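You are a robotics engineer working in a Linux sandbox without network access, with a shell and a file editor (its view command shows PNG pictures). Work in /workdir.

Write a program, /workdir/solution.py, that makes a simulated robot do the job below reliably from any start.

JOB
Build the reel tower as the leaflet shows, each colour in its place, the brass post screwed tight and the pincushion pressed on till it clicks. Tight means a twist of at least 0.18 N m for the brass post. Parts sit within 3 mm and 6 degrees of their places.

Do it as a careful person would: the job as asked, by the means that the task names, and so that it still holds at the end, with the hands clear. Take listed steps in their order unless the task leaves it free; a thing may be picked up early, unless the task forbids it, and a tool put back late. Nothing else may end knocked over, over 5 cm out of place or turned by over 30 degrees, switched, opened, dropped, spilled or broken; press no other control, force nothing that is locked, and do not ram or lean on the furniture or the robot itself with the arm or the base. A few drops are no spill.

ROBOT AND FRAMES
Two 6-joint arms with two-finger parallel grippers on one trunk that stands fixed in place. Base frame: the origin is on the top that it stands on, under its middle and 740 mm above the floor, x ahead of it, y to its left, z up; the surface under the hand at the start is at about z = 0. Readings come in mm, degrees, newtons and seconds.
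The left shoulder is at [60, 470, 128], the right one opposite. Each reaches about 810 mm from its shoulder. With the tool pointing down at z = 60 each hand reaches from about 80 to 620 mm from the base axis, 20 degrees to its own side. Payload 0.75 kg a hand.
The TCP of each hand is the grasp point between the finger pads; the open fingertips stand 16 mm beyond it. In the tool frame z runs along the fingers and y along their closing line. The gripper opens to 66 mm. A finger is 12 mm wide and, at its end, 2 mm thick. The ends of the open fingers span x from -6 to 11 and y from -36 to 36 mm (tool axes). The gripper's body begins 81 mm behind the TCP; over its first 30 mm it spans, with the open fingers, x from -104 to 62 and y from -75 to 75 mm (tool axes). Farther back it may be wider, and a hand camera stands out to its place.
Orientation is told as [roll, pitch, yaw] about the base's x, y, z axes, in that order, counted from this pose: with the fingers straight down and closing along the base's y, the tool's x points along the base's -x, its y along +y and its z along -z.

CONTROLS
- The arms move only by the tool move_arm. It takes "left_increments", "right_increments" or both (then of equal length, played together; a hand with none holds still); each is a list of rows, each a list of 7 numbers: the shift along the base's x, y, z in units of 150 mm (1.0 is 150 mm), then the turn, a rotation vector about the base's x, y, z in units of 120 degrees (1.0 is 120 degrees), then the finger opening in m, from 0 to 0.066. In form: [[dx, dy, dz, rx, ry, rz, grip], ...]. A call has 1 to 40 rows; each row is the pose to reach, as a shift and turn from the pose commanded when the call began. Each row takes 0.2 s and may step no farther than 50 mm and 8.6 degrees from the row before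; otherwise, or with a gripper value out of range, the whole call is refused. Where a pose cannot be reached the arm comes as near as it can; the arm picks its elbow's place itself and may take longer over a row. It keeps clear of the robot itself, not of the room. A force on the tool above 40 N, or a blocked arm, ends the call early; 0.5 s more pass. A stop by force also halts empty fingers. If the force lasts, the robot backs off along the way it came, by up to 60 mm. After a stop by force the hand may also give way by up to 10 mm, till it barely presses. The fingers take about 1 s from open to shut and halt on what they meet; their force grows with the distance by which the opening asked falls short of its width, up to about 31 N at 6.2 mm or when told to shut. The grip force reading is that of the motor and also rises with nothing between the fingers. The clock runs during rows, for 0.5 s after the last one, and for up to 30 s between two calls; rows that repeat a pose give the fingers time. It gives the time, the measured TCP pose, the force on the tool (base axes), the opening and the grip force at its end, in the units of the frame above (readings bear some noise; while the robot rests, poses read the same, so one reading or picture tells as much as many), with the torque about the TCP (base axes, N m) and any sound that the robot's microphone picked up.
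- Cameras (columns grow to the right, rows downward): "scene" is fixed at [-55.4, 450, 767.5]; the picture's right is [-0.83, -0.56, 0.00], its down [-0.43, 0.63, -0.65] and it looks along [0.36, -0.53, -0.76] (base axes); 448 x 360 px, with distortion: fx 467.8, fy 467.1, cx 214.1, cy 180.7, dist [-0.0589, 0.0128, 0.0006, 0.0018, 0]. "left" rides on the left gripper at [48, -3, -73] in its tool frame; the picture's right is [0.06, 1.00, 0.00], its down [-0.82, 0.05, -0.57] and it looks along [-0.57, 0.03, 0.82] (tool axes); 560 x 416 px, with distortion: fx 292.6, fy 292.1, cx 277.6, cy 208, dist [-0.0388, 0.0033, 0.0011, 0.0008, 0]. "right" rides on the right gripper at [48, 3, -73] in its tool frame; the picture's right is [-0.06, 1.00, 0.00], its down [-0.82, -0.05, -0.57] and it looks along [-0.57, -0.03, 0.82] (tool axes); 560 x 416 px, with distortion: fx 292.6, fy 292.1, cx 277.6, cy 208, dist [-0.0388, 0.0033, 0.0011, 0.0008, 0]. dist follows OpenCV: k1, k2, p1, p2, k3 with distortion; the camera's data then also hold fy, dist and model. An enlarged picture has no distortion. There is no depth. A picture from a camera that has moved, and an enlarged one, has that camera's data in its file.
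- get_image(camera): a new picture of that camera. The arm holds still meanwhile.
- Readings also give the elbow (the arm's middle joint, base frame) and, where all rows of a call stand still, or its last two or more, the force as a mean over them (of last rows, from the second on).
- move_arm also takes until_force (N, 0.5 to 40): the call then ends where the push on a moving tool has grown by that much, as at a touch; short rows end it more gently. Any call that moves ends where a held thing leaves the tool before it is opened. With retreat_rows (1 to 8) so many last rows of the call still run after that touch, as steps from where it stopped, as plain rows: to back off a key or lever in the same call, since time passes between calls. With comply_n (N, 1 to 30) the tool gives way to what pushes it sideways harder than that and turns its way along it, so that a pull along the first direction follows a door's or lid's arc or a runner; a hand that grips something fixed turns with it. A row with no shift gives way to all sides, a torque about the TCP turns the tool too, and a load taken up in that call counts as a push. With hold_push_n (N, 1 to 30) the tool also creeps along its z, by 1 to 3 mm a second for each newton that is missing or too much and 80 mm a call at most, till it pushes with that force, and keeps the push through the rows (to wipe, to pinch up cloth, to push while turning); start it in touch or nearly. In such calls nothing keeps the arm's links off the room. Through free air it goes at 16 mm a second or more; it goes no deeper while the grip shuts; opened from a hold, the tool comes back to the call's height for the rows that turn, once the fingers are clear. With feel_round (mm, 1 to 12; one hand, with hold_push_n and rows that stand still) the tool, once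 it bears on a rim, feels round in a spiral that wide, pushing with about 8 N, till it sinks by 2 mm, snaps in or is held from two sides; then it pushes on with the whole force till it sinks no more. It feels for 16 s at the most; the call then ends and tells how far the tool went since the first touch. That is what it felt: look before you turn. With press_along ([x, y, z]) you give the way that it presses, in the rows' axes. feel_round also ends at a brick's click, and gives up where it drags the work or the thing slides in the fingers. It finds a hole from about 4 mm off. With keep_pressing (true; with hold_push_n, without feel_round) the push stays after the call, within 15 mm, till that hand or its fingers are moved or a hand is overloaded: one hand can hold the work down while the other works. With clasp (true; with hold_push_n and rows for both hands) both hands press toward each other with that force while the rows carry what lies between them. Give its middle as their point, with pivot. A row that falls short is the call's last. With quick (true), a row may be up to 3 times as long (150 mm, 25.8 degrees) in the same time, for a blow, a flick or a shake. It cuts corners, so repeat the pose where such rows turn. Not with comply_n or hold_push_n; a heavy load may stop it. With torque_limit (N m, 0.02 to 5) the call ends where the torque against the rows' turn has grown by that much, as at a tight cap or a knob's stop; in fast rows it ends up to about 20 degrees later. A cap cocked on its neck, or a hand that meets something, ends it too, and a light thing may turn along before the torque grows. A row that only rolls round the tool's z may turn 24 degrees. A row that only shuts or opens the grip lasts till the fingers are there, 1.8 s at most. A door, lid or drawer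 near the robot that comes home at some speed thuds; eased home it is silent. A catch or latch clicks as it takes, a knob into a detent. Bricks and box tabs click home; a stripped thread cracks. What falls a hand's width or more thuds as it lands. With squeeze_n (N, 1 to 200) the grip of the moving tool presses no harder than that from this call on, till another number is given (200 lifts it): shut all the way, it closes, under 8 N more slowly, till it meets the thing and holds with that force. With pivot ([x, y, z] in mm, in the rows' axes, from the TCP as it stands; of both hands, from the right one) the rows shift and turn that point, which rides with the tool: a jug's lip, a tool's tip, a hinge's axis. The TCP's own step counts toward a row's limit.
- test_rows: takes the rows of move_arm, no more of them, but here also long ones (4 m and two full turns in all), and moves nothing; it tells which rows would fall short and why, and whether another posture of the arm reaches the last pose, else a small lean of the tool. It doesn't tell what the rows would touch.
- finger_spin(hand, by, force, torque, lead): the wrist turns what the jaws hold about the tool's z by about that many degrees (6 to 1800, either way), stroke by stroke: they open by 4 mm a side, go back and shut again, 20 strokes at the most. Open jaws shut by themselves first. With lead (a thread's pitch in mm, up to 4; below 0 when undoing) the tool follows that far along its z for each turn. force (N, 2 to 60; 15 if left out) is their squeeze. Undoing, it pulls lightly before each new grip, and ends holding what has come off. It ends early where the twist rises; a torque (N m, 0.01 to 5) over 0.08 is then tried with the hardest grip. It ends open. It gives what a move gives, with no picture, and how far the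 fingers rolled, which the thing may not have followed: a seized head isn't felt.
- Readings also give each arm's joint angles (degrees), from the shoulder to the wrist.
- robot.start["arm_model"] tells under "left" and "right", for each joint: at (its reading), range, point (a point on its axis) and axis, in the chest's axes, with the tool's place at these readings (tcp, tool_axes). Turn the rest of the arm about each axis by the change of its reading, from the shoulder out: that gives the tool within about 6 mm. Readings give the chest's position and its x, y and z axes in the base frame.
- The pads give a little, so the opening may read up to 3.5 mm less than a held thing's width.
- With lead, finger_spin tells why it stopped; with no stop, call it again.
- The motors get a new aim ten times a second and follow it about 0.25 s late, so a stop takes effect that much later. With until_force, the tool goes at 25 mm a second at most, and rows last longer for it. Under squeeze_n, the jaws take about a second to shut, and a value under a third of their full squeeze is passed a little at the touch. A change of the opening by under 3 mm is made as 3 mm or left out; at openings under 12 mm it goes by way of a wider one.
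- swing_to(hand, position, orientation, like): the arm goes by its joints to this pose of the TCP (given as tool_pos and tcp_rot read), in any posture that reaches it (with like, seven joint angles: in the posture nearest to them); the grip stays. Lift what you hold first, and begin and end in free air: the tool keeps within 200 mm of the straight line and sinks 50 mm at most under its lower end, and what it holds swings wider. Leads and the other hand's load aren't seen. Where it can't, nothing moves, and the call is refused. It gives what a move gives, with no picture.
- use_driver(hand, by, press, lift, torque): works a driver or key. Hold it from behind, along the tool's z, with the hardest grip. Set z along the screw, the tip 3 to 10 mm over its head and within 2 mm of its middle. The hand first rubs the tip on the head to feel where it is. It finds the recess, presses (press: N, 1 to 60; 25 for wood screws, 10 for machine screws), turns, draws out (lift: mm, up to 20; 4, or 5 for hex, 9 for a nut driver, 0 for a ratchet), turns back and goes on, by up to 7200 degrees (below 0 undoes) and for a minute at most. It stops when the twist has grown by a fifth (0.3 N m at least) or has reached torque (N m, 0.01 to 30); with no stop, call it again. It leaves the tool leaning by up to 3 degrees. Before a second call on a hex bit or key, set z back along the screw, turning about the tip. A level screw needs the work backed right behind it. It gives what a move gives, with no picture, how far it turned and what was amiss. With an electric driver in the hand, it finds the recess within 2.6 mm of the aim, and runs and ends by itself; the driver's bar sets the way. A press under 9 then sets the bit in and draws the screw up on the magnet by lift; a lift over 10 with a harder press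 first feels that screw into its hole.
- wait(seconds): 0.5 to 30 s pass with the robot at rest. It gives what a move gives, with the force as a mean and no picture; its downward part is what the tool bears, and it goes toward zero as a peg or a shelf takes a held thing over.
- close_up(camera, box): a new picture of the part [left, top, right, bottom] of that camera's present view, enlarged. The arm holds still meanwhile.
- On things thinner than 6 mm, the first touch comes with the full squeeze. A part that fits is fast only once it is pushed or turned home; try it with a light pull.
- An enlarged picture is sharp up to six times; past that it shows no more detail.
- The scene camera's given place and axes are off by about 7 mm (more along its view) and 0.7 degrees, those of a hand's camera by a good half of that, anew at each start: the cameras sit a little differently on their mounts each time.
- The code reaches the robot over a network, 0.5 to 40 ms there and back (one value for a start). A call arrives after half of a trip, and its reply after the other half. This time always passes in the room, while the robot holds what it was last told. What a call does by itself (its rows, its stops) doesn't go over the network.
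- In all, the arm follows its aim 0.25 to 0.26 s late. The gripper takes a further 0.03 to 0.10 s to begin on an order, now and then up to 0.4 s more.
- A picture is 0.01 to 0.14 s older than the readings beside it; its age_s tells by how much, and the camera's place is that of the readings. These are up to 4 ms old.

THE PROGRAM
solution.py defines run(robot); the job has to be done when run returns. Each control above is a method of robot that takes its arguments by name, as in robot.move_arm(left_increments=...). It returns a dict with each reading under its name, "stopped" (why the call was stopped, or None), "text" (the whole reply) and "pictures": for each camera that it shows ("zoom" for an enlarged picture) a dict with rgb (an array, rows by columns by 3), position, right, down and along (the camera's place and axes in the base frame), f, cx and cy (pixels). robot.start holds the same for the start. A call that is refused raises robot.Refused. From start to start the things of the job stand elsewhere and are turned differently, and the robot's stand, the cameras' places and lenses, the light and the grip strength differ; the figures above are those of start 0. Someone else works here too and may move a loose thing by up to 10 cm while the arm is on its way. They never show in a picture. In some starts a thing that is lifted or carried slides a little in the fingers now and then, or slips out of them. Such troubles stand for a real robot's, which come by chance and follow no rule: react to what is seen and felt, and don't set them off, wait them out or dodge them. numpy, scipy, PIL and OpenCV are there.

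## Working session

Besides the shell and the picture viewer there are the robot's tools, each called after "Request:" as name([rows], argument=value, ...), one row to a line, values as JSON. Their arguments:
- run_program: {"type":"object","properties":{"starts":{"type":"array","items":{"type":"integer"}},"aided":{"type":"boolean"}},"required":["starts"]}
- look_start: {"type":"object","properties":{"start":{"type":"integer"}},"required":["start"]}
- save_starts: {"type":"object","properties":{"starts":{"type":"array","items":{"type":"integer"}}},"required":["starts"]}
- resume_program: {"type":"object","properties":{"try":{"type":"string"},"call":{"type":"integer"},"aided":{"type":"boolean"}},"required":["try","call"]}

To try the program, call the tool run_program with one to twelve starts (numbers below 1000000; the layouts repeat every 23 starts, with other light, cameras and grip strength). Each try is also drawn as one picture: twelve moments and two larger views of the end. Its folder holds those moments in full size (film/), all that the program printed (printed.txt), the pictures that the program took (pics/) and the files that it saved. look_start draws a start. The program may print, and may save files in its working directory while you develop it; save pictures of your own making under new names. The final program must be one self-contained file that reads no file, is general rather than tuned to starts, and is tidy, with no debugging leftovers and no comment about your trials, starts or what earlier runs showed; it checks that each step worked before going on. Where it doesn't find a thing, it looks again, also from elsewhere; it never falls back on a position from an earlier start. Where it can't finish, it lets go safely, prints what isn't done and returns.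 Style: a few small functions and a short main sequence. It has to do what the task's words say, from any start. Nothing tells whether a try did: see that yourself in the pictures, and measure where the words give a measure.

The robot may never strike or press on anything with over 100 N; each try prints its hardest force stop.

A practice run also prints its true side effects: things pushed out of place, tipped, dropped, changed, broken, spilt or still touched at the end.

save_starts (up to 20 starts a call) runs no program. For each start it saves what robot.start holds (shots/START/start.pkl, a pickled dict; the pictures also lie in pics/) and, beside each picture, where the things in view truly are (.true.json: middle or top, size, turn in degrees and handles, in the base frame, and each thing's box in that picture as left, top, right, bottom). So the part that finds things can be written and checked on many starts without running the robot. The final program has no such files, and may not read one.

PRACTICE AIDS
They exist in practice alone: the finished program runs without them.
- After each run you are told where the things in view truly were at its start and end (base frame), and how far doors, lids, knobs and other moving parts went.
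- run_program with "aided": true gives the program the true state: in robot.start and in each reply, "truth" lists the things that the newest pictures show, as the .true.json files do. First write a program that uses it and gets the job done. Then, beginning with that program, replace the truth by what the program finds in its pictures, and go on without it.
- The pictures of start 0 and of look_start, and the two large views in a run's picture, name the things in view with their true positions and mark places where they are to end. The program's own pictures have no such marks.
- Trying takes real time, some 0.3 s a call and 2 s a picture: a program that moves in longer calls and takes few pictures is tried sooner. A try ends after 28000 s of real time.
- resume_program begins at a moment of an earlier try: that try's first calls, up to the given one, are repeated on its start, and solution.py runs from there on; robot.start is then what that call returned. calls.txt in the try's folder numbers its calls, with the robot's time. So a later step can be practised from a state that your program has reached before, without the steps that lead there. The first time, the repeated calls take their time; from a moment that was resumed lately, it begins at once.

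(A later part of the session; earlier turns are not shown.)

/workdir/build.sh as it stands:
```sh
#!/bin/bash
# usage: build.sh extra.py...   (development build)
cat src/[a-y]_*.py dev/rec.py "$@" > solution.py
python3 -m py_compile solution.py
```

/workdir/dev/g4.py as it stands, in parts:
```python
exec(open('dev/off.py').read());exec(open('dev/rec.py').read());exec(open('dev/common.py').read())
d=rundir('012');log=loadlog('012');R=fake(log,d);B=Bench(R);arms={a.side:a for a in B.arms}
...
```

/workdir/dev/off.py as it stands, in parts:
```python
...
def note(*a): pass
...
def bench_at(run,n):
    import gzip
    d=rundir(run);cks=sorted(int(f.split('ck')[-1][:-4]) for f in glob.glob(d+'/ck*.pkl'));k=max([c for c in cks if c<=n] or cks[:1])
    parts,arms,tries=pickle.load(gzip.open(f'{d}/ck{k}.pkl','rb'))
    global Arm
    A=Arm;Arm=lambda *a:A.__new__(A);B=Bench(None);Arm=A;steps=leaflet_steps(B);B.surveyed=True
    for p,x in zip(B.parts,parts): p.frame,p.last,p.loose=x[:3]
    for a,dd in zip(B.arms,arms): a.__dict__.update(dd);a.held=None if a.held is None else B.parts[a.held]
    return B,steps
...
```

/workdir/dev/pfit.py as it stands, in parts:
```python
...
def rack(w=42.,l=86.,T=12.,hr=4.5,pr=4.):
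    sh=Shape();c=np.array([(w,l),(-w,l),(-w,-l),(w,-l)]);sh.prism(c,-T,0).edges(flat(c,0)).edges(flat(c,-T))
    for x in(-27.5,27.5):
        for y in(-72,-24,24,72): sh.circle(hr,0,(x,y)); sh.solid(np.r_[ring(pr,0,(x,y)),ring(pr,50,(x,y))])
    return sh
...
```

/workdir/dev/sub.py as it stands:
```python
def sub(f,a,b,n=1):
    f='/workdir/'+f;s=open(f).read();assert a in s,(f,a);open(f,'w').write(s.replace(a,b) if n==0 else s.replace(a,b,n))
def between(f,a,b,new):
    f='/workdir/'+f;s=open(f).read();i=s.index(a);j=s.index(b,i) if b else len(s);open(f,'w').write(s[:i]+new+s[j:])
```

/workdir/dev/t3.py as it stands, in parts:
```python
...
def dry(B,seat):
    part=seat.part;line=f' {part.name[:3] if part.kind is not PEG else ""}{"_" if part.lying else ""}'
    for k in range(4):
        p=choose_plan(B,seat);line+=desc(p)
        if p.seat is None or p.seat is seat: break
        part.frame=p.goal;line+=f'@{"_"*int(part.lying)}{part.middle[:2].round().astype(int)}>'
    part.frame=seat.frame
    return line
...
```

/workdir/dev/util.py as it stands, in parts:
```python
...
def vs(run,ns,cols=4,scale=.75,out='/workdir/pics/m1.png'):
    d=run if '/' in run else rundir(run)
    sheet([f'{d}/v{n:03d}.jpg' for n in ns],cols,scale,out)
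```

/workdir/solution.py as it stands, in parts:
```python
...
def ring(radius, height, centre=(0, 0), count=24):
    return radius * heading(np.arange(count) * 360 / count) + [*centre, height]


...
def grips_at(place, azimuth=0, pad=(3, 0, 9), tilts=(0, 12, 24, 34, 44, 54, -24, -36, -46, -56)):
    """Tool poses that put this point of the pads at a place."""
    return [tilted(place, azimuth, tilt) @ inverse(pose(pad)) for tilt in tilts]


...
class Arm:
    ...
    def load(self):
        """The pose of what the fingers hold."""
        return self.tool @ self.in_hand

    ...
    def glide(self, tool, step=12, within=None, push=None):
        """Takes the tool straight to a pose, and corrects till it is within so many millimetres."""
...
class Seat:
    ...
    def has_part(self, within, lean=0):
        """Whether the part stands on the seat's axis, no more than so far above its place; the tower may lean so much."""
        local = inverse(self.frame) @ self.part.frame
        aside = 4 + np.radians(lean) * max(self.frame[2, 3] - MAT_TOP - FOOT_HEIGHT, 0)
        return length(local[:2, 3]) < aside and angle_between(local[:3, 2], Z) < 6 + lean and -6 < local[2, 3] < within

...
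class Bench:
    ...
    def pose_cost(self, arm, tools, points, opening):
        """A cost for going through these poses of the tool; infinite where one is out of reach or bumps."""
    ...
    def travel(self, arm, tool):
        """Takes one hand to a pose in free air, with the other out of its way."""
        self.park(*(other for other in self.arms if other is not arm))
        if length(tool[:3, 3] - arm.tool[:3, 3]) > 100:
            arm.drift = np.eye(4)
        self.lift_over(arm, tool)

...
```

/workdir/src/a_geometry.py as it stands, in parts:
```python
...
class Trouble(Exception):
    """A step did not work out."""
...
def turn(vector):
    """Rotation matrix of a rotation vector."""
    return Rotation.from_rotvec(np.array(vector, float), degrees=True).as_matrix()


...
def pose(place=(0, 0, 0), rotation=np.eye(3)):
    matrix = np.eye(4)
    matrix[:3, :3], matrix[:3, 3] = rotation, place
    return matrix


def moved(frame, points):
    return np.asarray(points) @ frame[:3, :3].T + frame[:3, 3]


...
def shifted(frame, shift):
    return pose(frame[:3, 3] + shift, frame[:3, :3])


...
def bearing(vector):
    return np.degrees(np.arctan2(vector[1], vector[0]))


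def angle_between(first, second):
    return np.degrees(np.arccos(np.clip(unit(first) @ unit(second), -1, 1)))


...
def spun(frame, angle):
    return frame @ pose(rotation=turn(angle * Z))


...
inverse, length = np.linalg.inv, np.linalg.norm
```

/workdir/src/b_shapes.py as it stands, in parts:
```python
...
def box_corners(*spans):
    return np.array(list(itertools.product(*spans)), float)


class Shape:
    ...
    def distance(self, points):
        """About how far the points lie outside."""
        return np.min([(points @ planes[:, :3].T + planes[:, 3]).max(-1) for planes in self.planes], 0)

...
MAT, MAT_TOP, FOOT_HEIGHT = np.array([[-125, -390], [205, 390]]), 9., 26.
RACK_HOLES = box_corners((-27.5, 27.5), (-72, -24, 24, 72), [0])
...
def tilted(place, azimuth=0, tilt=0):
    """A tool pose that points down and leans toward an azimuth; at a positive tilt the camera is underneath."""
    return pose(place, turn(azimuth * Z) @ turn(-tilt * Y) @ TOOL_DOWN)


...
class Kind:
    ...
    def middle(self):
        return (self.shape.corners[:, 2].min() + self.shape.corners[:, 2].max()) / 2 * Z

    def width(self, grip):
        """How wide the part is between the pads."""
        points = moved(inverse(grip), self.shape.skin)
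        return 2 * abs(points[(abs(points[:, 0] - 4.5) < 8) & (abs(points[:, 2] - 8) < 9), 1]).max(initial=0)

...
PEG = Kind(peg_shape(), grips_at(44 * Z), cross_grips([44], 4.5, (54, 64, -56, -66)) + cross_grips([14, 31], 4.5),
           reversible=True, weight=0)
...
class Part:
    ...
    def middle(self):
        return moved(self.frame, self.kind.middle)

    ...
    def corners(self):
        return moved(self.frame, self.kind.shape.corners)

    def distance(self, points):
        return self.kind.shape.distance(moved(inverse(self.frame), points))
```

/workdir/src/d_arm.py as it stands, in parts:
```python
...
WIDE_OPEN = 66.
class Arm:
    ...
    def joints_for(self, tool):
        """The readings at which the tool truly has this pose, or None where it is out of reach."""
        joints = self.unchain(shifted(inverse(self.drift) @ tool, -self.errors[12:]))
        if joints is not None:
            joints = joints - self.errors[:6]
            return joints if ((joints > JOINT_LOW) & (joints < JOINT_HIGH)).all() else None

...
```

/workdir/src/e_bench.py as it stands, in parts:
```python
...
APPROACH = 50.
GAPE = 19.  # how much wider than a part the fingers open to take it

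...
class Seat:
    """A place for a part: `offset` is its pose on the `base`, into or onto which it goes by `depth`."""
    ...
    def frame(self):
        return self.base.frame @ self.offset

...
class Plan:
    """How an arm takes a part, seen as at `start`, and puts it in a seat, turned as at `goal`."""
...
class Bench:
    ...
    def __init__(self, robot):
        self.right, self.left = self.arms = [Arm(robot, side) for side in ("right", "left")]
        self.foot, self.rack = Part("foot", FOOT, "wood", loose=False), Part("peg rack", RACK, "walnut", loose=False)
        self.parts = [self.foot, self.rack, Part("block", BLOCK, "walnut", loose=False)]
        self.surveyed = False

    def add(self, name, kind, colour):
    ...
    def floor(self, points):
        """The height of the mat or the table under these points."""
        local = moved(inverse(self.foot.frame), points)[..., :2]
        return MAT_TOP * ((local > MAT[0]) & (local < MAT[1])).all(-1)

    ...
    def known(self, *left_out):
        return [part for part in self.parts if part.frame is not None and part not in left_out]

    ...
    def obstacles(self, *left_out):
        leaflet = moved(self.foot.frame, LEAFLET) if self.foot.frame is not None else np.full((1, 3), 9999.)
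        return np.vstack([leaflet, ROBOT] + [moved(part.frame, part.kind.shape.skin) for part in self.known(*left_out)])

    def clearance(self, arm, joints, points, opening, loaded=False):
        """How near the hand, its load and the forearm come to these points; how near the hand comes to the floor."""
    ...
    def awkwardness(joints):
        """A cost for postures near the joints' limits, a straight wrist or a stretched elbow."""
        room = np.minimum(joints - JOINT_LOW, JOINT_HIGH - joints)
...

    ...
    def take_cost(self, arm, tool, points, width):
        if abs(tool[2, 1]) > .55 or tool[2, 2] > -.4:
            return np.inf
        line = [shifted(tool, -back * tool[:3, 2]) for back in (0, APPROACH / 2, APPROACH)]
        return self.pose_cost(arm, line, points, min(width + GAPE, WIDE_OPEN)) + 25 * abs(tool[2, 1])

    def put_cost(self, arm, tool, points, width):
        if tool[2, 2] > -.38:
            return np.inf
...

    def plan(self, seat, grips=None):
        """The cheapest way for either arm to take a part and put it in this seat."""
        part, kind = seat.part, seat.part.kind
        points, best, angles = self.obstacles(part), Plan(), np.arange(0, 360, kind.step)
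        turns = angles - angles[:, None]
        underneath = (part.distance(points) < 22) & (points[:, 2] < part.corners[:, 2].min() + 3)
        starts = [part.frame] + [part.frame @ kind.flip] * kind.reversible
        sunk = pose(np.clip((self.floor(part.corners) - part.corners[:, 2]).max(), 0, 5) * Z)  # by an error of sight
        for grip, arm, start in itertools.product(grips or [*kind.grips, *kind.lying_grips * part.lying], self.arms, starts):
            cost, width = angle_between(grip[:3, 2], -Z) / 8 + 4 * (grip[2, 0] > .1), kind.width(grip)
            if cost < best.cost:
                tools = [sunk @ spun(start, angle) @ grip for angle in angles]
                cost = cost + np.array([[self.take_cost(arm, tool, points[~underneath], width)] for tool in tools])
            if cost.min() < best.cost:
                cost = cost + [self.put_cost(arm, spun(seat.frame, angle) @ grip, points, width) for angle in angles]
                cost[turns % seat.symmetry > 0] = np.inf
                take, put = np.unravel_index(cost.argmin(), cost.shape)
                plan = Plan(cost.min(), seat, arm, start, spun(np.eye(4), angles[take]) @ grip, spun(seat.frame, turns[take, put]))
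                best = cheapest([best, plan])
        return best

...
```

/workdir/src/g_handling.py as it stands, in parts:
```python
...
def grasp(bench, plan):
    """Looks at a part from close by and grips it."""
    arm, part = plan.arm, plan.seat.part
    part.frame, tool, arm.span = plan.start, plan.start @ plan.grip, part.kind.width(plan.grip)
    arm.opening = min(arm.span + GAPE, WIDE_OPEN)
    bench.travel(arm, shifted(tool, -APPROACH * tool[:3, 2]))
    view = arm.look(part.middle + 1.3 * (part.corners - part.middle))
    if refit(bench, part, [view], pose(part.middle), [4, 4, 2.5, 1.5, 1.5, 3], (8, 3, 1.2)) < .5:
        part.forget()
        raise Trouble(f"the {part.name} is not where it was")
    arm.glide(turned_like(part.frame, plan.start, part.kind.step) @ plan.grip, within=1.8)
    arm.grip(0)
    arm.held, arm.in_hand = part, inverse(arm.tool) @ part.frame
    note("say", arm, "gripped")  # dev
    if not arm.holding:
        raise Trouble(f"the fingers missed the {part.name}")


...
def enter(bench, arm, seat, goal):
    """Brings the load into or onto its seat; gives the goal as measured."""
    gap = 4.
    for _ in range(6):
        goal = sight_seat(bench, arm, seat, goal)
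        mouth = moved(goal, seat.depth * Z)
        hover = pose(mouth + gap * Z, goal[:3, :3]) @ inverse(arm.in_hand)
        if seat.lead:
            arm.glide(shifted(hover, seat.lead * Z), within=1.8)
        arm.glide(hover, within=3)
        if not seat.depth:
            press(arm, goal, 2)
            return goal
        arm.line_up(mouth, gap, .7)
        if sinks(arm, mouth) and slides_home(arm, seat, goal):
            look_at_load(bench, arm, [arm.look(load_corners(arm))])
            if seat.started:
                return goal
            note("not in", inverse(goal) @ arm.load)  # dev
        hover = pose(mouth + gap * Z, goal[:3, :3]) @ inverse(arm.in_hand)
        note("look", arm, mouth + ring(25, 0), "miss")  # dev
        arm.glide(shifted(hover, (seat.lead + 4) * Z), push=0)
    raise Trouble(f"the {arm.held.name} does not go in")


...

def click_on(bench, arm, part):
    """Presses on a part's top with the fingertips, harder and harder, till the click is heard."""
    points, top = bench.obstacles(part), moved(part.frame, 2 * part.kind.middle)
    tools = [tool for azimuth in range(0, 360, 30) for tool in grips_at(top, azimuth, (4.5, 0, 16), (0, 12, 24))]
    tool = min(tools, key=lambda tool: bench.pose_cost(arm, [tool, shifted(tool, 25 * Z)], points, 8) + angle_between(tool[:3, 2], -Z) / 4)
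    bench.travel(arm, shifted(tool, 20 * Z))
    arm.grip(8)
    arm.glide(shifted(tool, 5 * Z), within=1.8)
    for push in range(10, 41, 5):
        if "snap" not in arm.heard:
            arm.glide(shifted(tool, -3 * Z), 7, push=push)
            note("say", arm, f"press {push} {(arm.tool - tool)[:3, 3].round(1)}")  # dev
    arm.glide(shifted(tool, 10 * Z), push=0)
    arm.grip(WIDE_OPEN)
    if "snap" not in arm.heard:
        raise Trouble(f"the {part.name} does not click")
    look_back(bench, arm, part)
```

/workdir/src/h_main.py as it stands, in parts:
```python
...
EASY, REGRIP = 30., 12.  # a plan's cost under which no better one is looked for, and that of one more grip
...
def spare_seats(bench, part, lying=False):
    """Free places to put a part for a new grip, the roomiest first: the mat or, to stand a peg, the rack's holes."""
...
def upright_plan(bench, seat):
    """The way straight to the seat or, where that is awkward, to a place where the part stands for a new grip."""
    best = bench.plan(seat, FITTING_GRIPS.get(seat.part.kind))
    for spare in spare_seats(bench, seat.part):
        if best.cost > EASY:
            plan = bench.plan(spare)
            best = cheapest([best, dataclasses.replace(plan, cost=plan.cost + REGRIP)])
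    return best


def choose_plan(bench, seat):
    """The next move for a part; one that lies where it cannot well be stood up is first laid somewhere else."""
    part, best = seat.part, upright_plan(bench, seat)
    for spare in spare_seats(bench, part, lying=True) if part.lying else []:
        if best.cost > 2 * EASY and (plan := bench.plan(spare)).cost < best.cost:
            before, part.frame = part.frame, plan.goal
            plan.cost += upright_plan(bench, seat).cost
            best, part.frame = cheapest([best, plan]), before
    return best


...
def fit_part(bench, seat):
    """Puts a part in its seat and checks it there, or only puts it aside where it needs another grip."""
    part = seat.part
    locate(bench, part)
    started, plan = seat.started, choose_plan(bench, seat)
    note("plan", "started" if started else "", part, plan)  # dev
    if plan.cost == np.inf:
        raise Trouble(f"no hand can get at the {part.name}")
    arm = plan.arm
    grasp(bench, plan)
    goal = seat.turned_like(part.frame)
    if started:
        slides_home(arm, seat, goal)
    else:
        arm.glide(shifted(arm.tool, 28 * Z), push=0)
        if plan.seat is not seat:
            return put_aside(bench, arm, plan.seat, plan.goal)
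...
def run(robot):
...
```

```bash
cd /workdir; python3 -c "
import sys;sys.path.insert(0,'dev')
from util import *
vs('022_start1',[113,114],2,1.3)"; cat > /tmp/a.py <<'E'
import sys;sys.path.insert(0,'dev')
from t3 import *
B,steps=bench_at('022_start1',378);seat=steps[4][0];part=seat.part;print(part.middle,part.frame[:3,2],B.foot.frame[:3,3])
for p in B.known(part):
    if length((p.middle-part.middle)[:2])<130: print('  ',p.name,p.middle.round())
points=B.obstacles(part);kind=part.kind
underneath = (part.distance(points) < 22) & (points[:, 2] < part.corners[:, 2].min() + 3)
for arm in B.arms:
  for k,grip in enumerate([*kind.grips,*kind.lying_grips]):
    best=None
    for a in range(0,360,15):
        tool=spun(part.frame,a)@grip
        if abs(tool[2, 1]) > .55 or tool[2, 2] > -.4: continue
        line=[shifted(tool, -back * tool[:3, 2]) for back in (0, 25, 50)];J=[arm.joints_for(t) for t in line]
        if any(j is None for j in J): r=(-99,'reach')
        else:
            g=np.min([B.clearance(arm,j,points[~underneath],kind.width(grip)+GAPE) for j in J],0);r=(round(g[0],1),round(g[1],1),a,round(B.take_cost(arm,tool,points[~underneath],kind.width(grip)),1))
        best=r if best is None or r[0]>best[0] else best
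    if best: print(arm.side,k,round(angle_between(grip[:3,2],-Z)*np.sign(.01-grip[2,0])),*best,end=' | ')
E
python3 /tmp/a.py
```

```text
[415.6   26.33  19.67] [-0.77  0.64  0.06] [293.47 -16.91  34.94]
   foot [293. -17.  22.]
   block [387. 133.  15.]
   column [294. -18.  79.]
   tier [294. -18. 115.]
   peg for the purple reel [360. -16.  52.]
   purple reel [359. -17.  55.]
   peg for the blue reel [314.  46.  53.]
   blue reel [312.  45.  56.]
right 2 24 -99 reach | right 3 34 -99 reach | right 4 44 -25.5 -8.3 330 inf | right 5 54 -18.0 -3.2 345 inf | right 6 -24 -99 reach | right 7 -36 -25.5 -10.0 150 inf | right 8 -46 -25.4 -10.0 150 inf | right 9 -56 -18.9 -4.6 165 inf | right 10 90 -19.9 -2.4 345 inf | right 11 72 -25.4 -7.2 330 inf | right 12 108 -8.1 -2.3 345 inf | right 13 -90 -14.2 -7.6 150 inf | right 14 -72 -25.3 -1.7 165 inf | right 15 -108 -5.9 -2.1 165 inf | right 16 90 -2.5 -3.6 345 inf | right 17 72 -20.8 -3.1 345 inf | right 18 108 13.0 -3.5 345 inf | right 19 -90 1.1 -3.4 165 inf | right 20 -72 -18.5 -2.9 165 inf | right 21 -108 10.3 -3.3 165 inf | left 2 24 -23.5 -52.2 15 inf | left 3 34 -17.4 -30.5 30 inf | left 4 44 -10.3 -8.3 30 inf | left 5 54 -2.5 -8.3 30 inf | left 6 -24 -25.2 -5.8 180 inf | left 7 -36 -6.8 -10.0 210 inf | left 8 -46 -1.2 -9.9 210 inf | left 9 -56 3.8 -9.6 210 inf | left 10 90 -19.9 -2.4 345 inf | left 11 72 12.4 -7.2 30 inf | left 12 108 -99 reach | left 13 -90 13.4 -7.5 210 inf | left 14 -72 12.8 -7.0 210 inf | left 15 -108 -99 reach | left 16 90 -99 reach | left 17 72 -4.7 2.6 0 inf | left 18 108 -99 reach | left 19 -90 -0.4 -8.2 210 inf | left 20 -72 16.4 -2.9 195 inf | left 21 -108 -99 reach | 
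```

View /workdir/pics/m1.png

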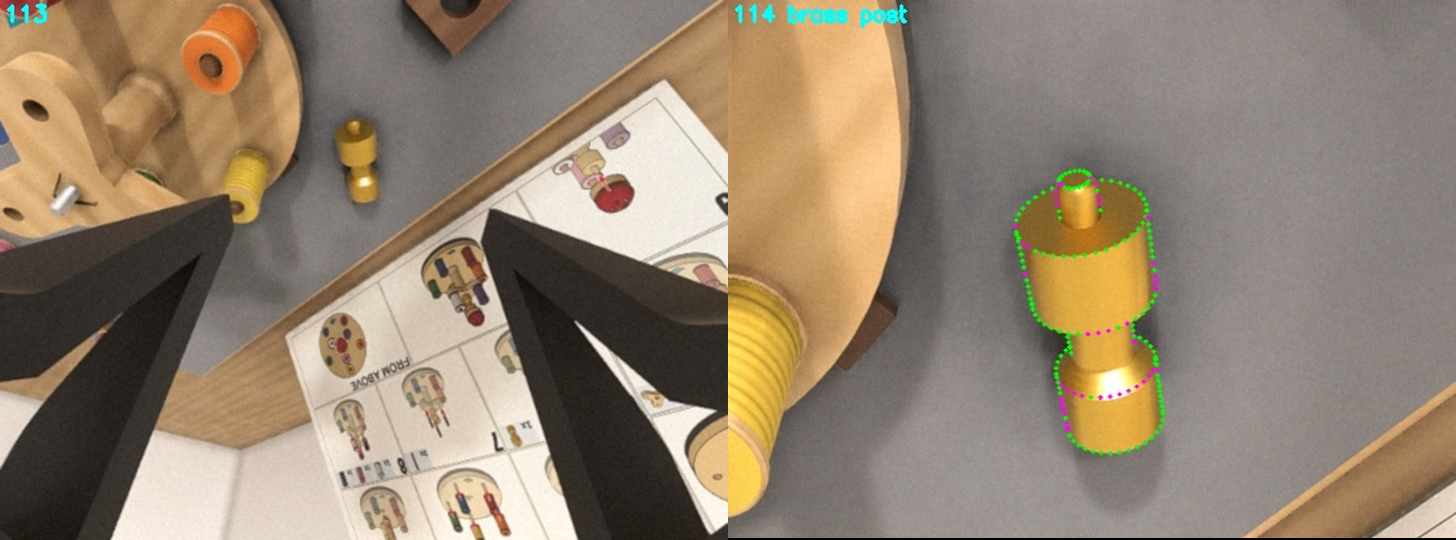

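```bash
cd /workdir; python3 - <<'E'
import sys;sys.path.insert(0,'dev')
from sub import *
F='src/e_bench.py'
sub(F,'''GAPE = 19.  # how much wider than a part the fingers open to take it''','''GAPES = 19., 9.  # how much wider than a part the fingers open to take it, and where there is little room''')
sub(F,'''        self.surveyed = False
''','''        self.surveyed, self.gape = False, GAPES[0]
''')
sub(F,'min(width + GAPE, WIDE_OPEN)','min(width + self.gape, WIDE_OPEN)')
sub(F,'''        points, best, angles = self.obstacles(part), Plan(), np.arange(0, 360, kind.step)
        turns = angles - angles[:, None]
''','''        points, best, steps = self.obstacles(part), Plan(), np.arange(0, 360, kind.step)
        turns = steps - steps[:, None]
''')
sub(F,'''kind.width(grip)
            if cost < best.cost:''','''kind.width(grip)
            angles = steps + bearing(start[2]) * part.lying  # so that one of them closes on the level
            if cost < best.cost:''')
sub('src/g_handling.py','arm.span + GAPE','arm.span + bench.gape')
sub('src/h_main.py','''    started, plan = seat.started, choose_plan(bench, seat)
    note("plan", "started" if started else "", part, plan)  # dev
    if plan.cost == np.inf:
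        raise Trouble(f"no hand can get at the {part.name}")
''','''    started = seat.started
    for bench.gape in GAPES:
        plan = choose_plan(bench, seat)
        note("plan", "started" if started else "", part, plan)  # dev
        if plan.cost < np.inf:
            break
    else:
        raise Trouble(f"no hand can get at the {part.name}")
''')
sub('dev/off.py','''    for p,x in zip(B.parts,parts): p.frame''','''    if run[:3]<'023': parts=parts[:7]+parts[17:]+parts[7:17]
    for p,x in zip(B.parts,parts): p.frame''')
E
cat > /tmp/a.py <<'E'
import sys;sys.path.insert(0,'dev')
from t3 import *
B,steps=bench_at('022_start1',378);seat=steps[4][0];t=time.time();print(dry(B,seat),time.time()-t)
E
python3 /tmp/a.py; (OMP_NUM_THREADS=1 python3 dev/t3.py 2 5 6 7 9 12 > /tmp/o1 &  OMP_NUM_THREADS=1 python3 dev/t3.py 13 15 16 18 20 22 > /tmp/o2; wait; cat /tmp/o1 /tmp/o2 | sed -E 's/ +/ /g; s/@_?\[[^]]*\]//g')
```

```text
 bra_inf 18.74725103378296
2: | 2r12 6l34 3r24 2l12 2l12 | gre0r0 blu2r0 yel0r0 red1r0 ora_14r54 | col0r0 | tie9l24 | bra_29r-56>0r0 | 2r12 4r12 3l24 | whi2r12 pin4r0 pur1r0 | pin7r0 15
5: | 2r12 7l34 3r24 2l12 2l12 | gre1r0 blu_12r54 yel_25r-46 red0r0 ora4r0 | col3r24 | tie13l24 | bra_30r54>0r0 | 2r12 4r12 3l24 | whi2r12 pin3r0 pur1r0 | pin6r0 18
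6: | 2r12 6l34 3r24 2l12 2l12 | gre0r0 blu2r0 yel0r0 red1r0 ora3r0 | col_51r90>28r54>0r0 | tie12l24 | bra_44r90>31r-56>0r0 | 2r12 4r12 3l24 | whi2r12 pin3r0 pur2r0 | pin2r0 91
7: | 3r24 4l24 4l24 0l0 0l0 | gre1r0 blu1r0 yel_20r54 red0r0 ora1r0 | col0r0 | tie8l12 | bra_24r44>0r0 | 3r24 5r12 3l12 | whi3r12 pin3r0 pur2r0 | pin6r0 15
9: | 4l24 2l12 2l12 0l0 0l0 | gre2r12 blu_14r54 yel1r0 red1r0 ora2r12 | col2l12 | tie6l0 | bra_32l54>4r0 | 6r34 15r34 2l12 | whi4r12 pin10r12 pur9r12 | pin11r12 22
12: | 2r12 5r24 3r24 2l12 2l12 | gre1r0 blu1r0 yel0r0 red1r0 ora_14r54 | col3r24 | tie13l24 | bra_42r-56>0r0 | 2r12 4r12 4l24 | whi3r12 pin10r-24 pur2r0 | pin4r0 21
13: | 2r12 6l34 3r24 2l12 2l12 | gre1r0 blu0r0 yel_43r54 red1r0 ora1r0 | col0r0 | tie13l24 | bra_55r90>26r54>0r0 | 2r12 4r12 4l24 | whi2r12 pin3r0 pur1r0 | pin6r0 32
15: | 4r24 4l24 4l24 0l0 0l0 | gre3r0 blu1r0 yel1r0 red2r12 ora_20r-36 | col3r24 | tie9l12 | bra_24r54>0r0 | 3r24 6r12 2l12 | whi2r12 pin_15r54 pur2r0 | pin3r0 16
16: | 2r12 6l34 3r24 2l12 2l12 | gre0r0 blu1r0 yel_47r54 red2r12 ora0r0 | col0r0 | tie12r24 | bra_54r90>39r-56>0r0 | 2r12 4r12 4l24 | whi2r12 pin3r0 pur2r0 | pin5r0 43
18: | 4l24 2l12 2l12 0l0 0l0 | gre0r0 blu0r0 yel0r0 red1r0 ora3r12 | col4l12 | tie4l0 | bra_30r54>2r0 | 5r34 15l44 2l12 | whi2r12 pin_50r90E>20r54 pur_23r54 | pin11r12 32
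20: | 2r12 6l34 3r24 2l12 2l12 | gre0r0 blu1r0 yel0r0 red1r0 ora1r0 | col0r0 | tie11l24 | bra_58r108>25r54>0r0 | 2r12 4r12 3l24 | whi2r12 pin_32r72>20r54 pur1r0 | pin6r0 52
22: | 2r12 6r24 3r24 2l12 2l12 | gre1r0 blu_11r54 yel_26r54 red2r12 ora1r0 | col1r0 | tie13l24 | bra_24r54>0r0 | 2r12 4r12 3l24 | whi2r12 pin3r0 pur2r0 | pin4r0 16
```

```bash
cd /workdir; cat > /tmp/a.py <<'E'
import sys;sys.path.insert(0,'dev')
from t3 import *
B,steps=bench_at('022_start1',378);seat=steps[4][0];part=seat.part;print(part.middle,part.frame[:3,2],B.foot.frame[:3,3])
points=B.obstacles(part);kind=part.kind
underneath = (part.distance(points) < 22) & (points[:, 2] < part.corners[:, 2].min() + 3)
sunk = pose(np.clip((B.floor(part.corners) - part.corners[:, 2]).max(), 0, 5) * Z);print(sunk[2,3])
S=spare_seats(B,part,True);print([s.frame[:2,3].round() for s in S])
for arm in B.arms:
  for k,grip in enumerate([*kind.grips,*kind.lying_grips]):
    A=np.arange(0,360,15)+bearing(part.frame[2])
    c=[B.take_cost(arm,sunk@spun(part.frame,a)@grip,points[~underneath],kind.width(grip)) for a in A]
    if min(c)<np.inf: print(arm.side,k,round(angle_between(grip[:3,2],-Z)*np.sign(.01-grip[2,0])),round(min(c)),arm.joints_for(spun(part.frame,A[np.argmin(c)])@grip).round(),[min(round(min(B.put_cost(arm,spun(s.frame,a)@grip,points,kind.width(grip)),999)) for a in A) for s in S])
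E
python3 /tmp/a.py
```

```text
[415.6   26.33  19.67] [-0.77  0.64  0.06] [293.47 -16.91  34.94]
2.082770344083958
[array([ 427., -158.]), array([ 388., -182.]), array([ 235., -173.]), array([ 449., -217.]), array([424., -97.]), array([453., -37.]), array([ 297., -177.]), array([ 252., -340.])]
left 13 -90 20 [45. 50. 51. 20. 79.  4.] [999, 999, 999, 999, 999, 999, 999, 999]
left 14 -72 23 [45. 35. 78. 21. 48.  1.] [999, 999, 999, 999, 999, 999, 999, 999]
left 20 -72 19 [45. 42. 67. 20. 53.  3.] [999, 999, 999, 999, 999, 999, 999, 999]
```

```bash
cd /workdir; python3 - <<'E'
import sys;sys.path.insert(0,'dev')
from sub import *
between('src/h_main.py','def spare_seats','def upright_plan','''def free_places(bench, arm, part, lying):
    """Poses on the mat in which an arm can leave a part, the roomiest and handiest first."""
    points, ranked, chosen = bench.obstacles(part), [], []
    spots = box_corners(*(np.arange(low + 40, high - 39, 30) for low, high in MAT.T), [-FOOT_HEIGHT])
    for place, skew in itertools.product(moved(bench.foot.frame, spots), (35, -35) if lying else [0]):
        outward = bearing(place - arm.shoulder)
        rotation = turn((outward + skew) * Z) @ turn(-90 * lying * Y)
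        frame = pose(place - (rotation @ part.kind.middle) * [1, 1, 0] - (part.kind.shape.corners @ rotation[2]).min() * Z, rotation)
        taken = np.r_[moved(frame, part.kind.shape.corners[::9]), [place + 70 * rotation[:, 2]]]
        room = KDTree(taken[:, :2]).query(points[:, :2], distance_upper_bound=90)[0].clip(0, 90).min()
        joints = arm.joints_for(tilted(place + 70 * Z, outward))
        if room > 15 and joints is not None:
            ranked.append((bench.awkwardness(joints) - room / 7 + max(place[1], 0) / 25, frame))
    for _, frame in sorted(ranked, key=lambda pair: pair[0]):
        chosen += [frame] * all(length(frame - other) > 45 for other in chosen)
    return chosen


def spare_seats(bench, part, lying=False):
    """Where to put a part for a new grip: on the mat or, to stand a peg, in a free hole of the rack."""
    if part.kind is PEG and not lying:
        seats = [Seat(part, bench.rack, pose(hole), 12.5) for hole in RACK_HOLES if bench.rack.frame is not None]
        return [seat for seat in seats if length(bench.obstacles(part) - moved(seat.frame, 40 * Z), axis=1).min() > 15]
    frames = free_places(bench, bench.right, part, lying)[:7] + free_places(bench, bench.left, part, lying)[:4]
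    return [Seat(part, bench.foot, inverse(bench.foot.frame) @ frame) for frame in frames]


''')
E
cat > /tmp/a.py <<'E'
import sys;sys.path.insert(0,'dev')
from t3 import *
B,steps=bench_at('022_start1',378);seat=steps[4][0];t=time.time();print(dry(B,seat),time.time()-t)
E
python3 /tmp/a.py
```

```text
 bra_61l-72@_[208 113]>28l54@[ 419 -187]>0r0 49.990234375
```

```bash
cd /workdir; python3 - <<'E'
import sys;sys.path.insert(0,'dev')
from sub import *
G='src/g_handling.py';H='src/h_main.py'
sub(G,'''        hover = pose(mouth + gap * Z, goal[:3, :3]) @ inverse(arm.in_hand)
        note("look", arm, mouth + ring(25, 0), "miss")  # dev
        arm.glide(shifted(hover, (seat.lead + 4) * Z), push=0)
''','''        note("look", arm, mouth + ring(25, 0), "miss")  # dev
        arm.glide(shifted(arm.tool, (max(mouth[2] - arm.load[2, 3], 0) + seat.lead + 8) * Z), push=0)
''')
between(G,'def click_on(',None,'''def click_on(bench, arm, part):
    """Presses on a part's top with the fingertips, harder and harder, till the click is heard."""
    points, top = bench.obstacles(part), moved(part.frame, 2 * part.kind.middle)
    tools = [tool for azimuth in range(0, 360, 20) for tool in grips_at(top, azimuth, (4.5, 0, 16), (0, 12, 24))]
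    tool = min(tools, key=lambda tool: bench.pose_cost(arm, [tool, shifted(tool, 25 * Z)], points, 8)
               + angle_between(tool[:3, 2], -Z) / 4 + angle_between(tool[:3, 1], arm.tool[:3, 1]) / 10)
    bench.travel(arm, shifted(tool, 20 * Z))
    arm.grip(8)
    arm.glide(shifted(tool, 5 * Z), within=1.8)
    for push in range(10, 41, 5):
        if "snap" not in arm.heard:
            arm.glide(shifted(tool, -3 * Z), 7, push=push)
            note("say", arm, f"press {push} {(arm.tool - tool)[:3, 3].round(1)}")  # dev
    arm.glide(shifted(tool, 25 * Z), push=0)
    if "snap" not in arm.heard:
        raise Trouble(f"the {part.name} does not click")
''')
sub(H,'''        click_on(bench, arm, part)
    if not seat.has_part(2.5):''','''        click_on(bench, arm, part)
    elif not seat.has_part(2.5):''')
sub(H,'''    for spare in spare_seats(bench, seat.part):
''','''    for spare in spare_seats(bench, seat.part) if best.cost > EASY else []:
''')
sub(H,'''    for spare in spare_seats(bench, part, lying=True) if part.lying else []:
''','''    for spare in spare_seats(bench, part, lying=True) if part.lying and best.cost > 2 * EASY else []:
''')
E
./build.sh dev/common.py && python3 -m pyflakes solution.py 2>/dev/null | head; grep -n "release\b\|GAPE\b\|refit(" src/*.py; sed -n '/^def fit_part/,/^def lay_down/p' src/h_main.py; OMP_NUM_THREADS=1 python3 dev/t3.py 9; rm -rf bak/src_023; cp -r src bak/src_023
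```

```text
src/g_handling.py:22:def refit(bench, part, views, pivot, spread, reaches, further=()):
src/g_handling.py:37:    seen = refit(bench, landmark, views, pose(landmark.middle), [4, 4, 3, *play], (10, 3, 1.2)) > .45
src/g_handling.py:58:    if refit(bench, part, views, pads, [2, .8, 2, 2.5, 4, 2], (8, 3, 1.2), further) < .4 or not arm.holding:
src/g_handling.py:70:    if refit(bench, part, [view], pose(part.middle), [4, 4, 2.5, 1.5, 1.5, 3], (8, 3, 1.2)) < .5:
src/g_handling.py:107:            refit(bench, base, views, base.frame, [.6, .6, .4, .8, .8, 1.5], (3, 1.2))
src/g_handling.py:209:    if refit(bench, part, [arm.look(part.corners)], part.frame, [1, 1, 3, 1.5, 1.5, 3], (6, 2, 1)) < .5:
def fit_part(bench, seat):
    """Puts a part in its seat and checks it there, or only puts it aside where it needs another grip."""
    part = seat.part
    locate(bench, part)
    started = seat.started
    for bench.gape in GAPES:
        plan = choose_plan(bench, seat)
        note("plan", "started" if started else "", part, plan)  # dev
        if plan.cost < np.inf:
            break
    else:
        raise Trouble(f"no hand can get at the {part.name}")
    arm = plan.arm
    grasp(bench, plan)
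    goal = seat.turned_like(part.frame)
    if started:
        slides_home(arm, seat, goal)
    else:
        arm.glide(shifted(arm.tool, 28 * Z), push=0)
        if plan.seat is not seat:
            return put_aside(bench, arm, plan.seat, plan.goal)
        arm.heard = ""
        goal = enter(bench, arm, seat, plan.goal)
    if part.kind is POST:
        screw_tight(arm, goal)
    part.frame = goal
    let_go(arm)
    look_back(bench, arm, part)
    if part.kind is CUSHION and seat.started:
        click_on(bench, arm, part)
    elif not seat.has_part(2.5):
        raise Trouble(f"the {part.name} is not home")
    part.frame, part.loose = turned_like(part.frame, seat.frame, part.kind.symmetry), False


def lay_down(bench, arm):
9: | 4l24 2l12 2l12 0l0 0l0 | gre2r12 blu_14r54 yel1r0 red1r0 ora2r12 | col2l12 | tie6l0 | bra_32l54@[ 221 -249]>4r0 | 6r34 15r34 2l12 | whi4r12 pin10r12 pur9r12 | pin11r12 16
```

```bash
cd /workdir && ls && wc -l src/*.py solution.py && python -m py_compile solution.py && echo ok
```

```text
__pycache__
bak
build.sh
dev
m.py
montage.py
pics
runs
shots
solution.py
src
start0
    96 src/a_geometry.py
   309 src/b_shapes.py
   157 src/c_camera.py
   156 src/c_search.py
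   277 src/d_arm.py
   243 src/e_bench.py
   221 src/f_looking.py
   229 src/g_handling.py
   190 src/h_main.py
  1967 solution.py
  3845 total
ok
```

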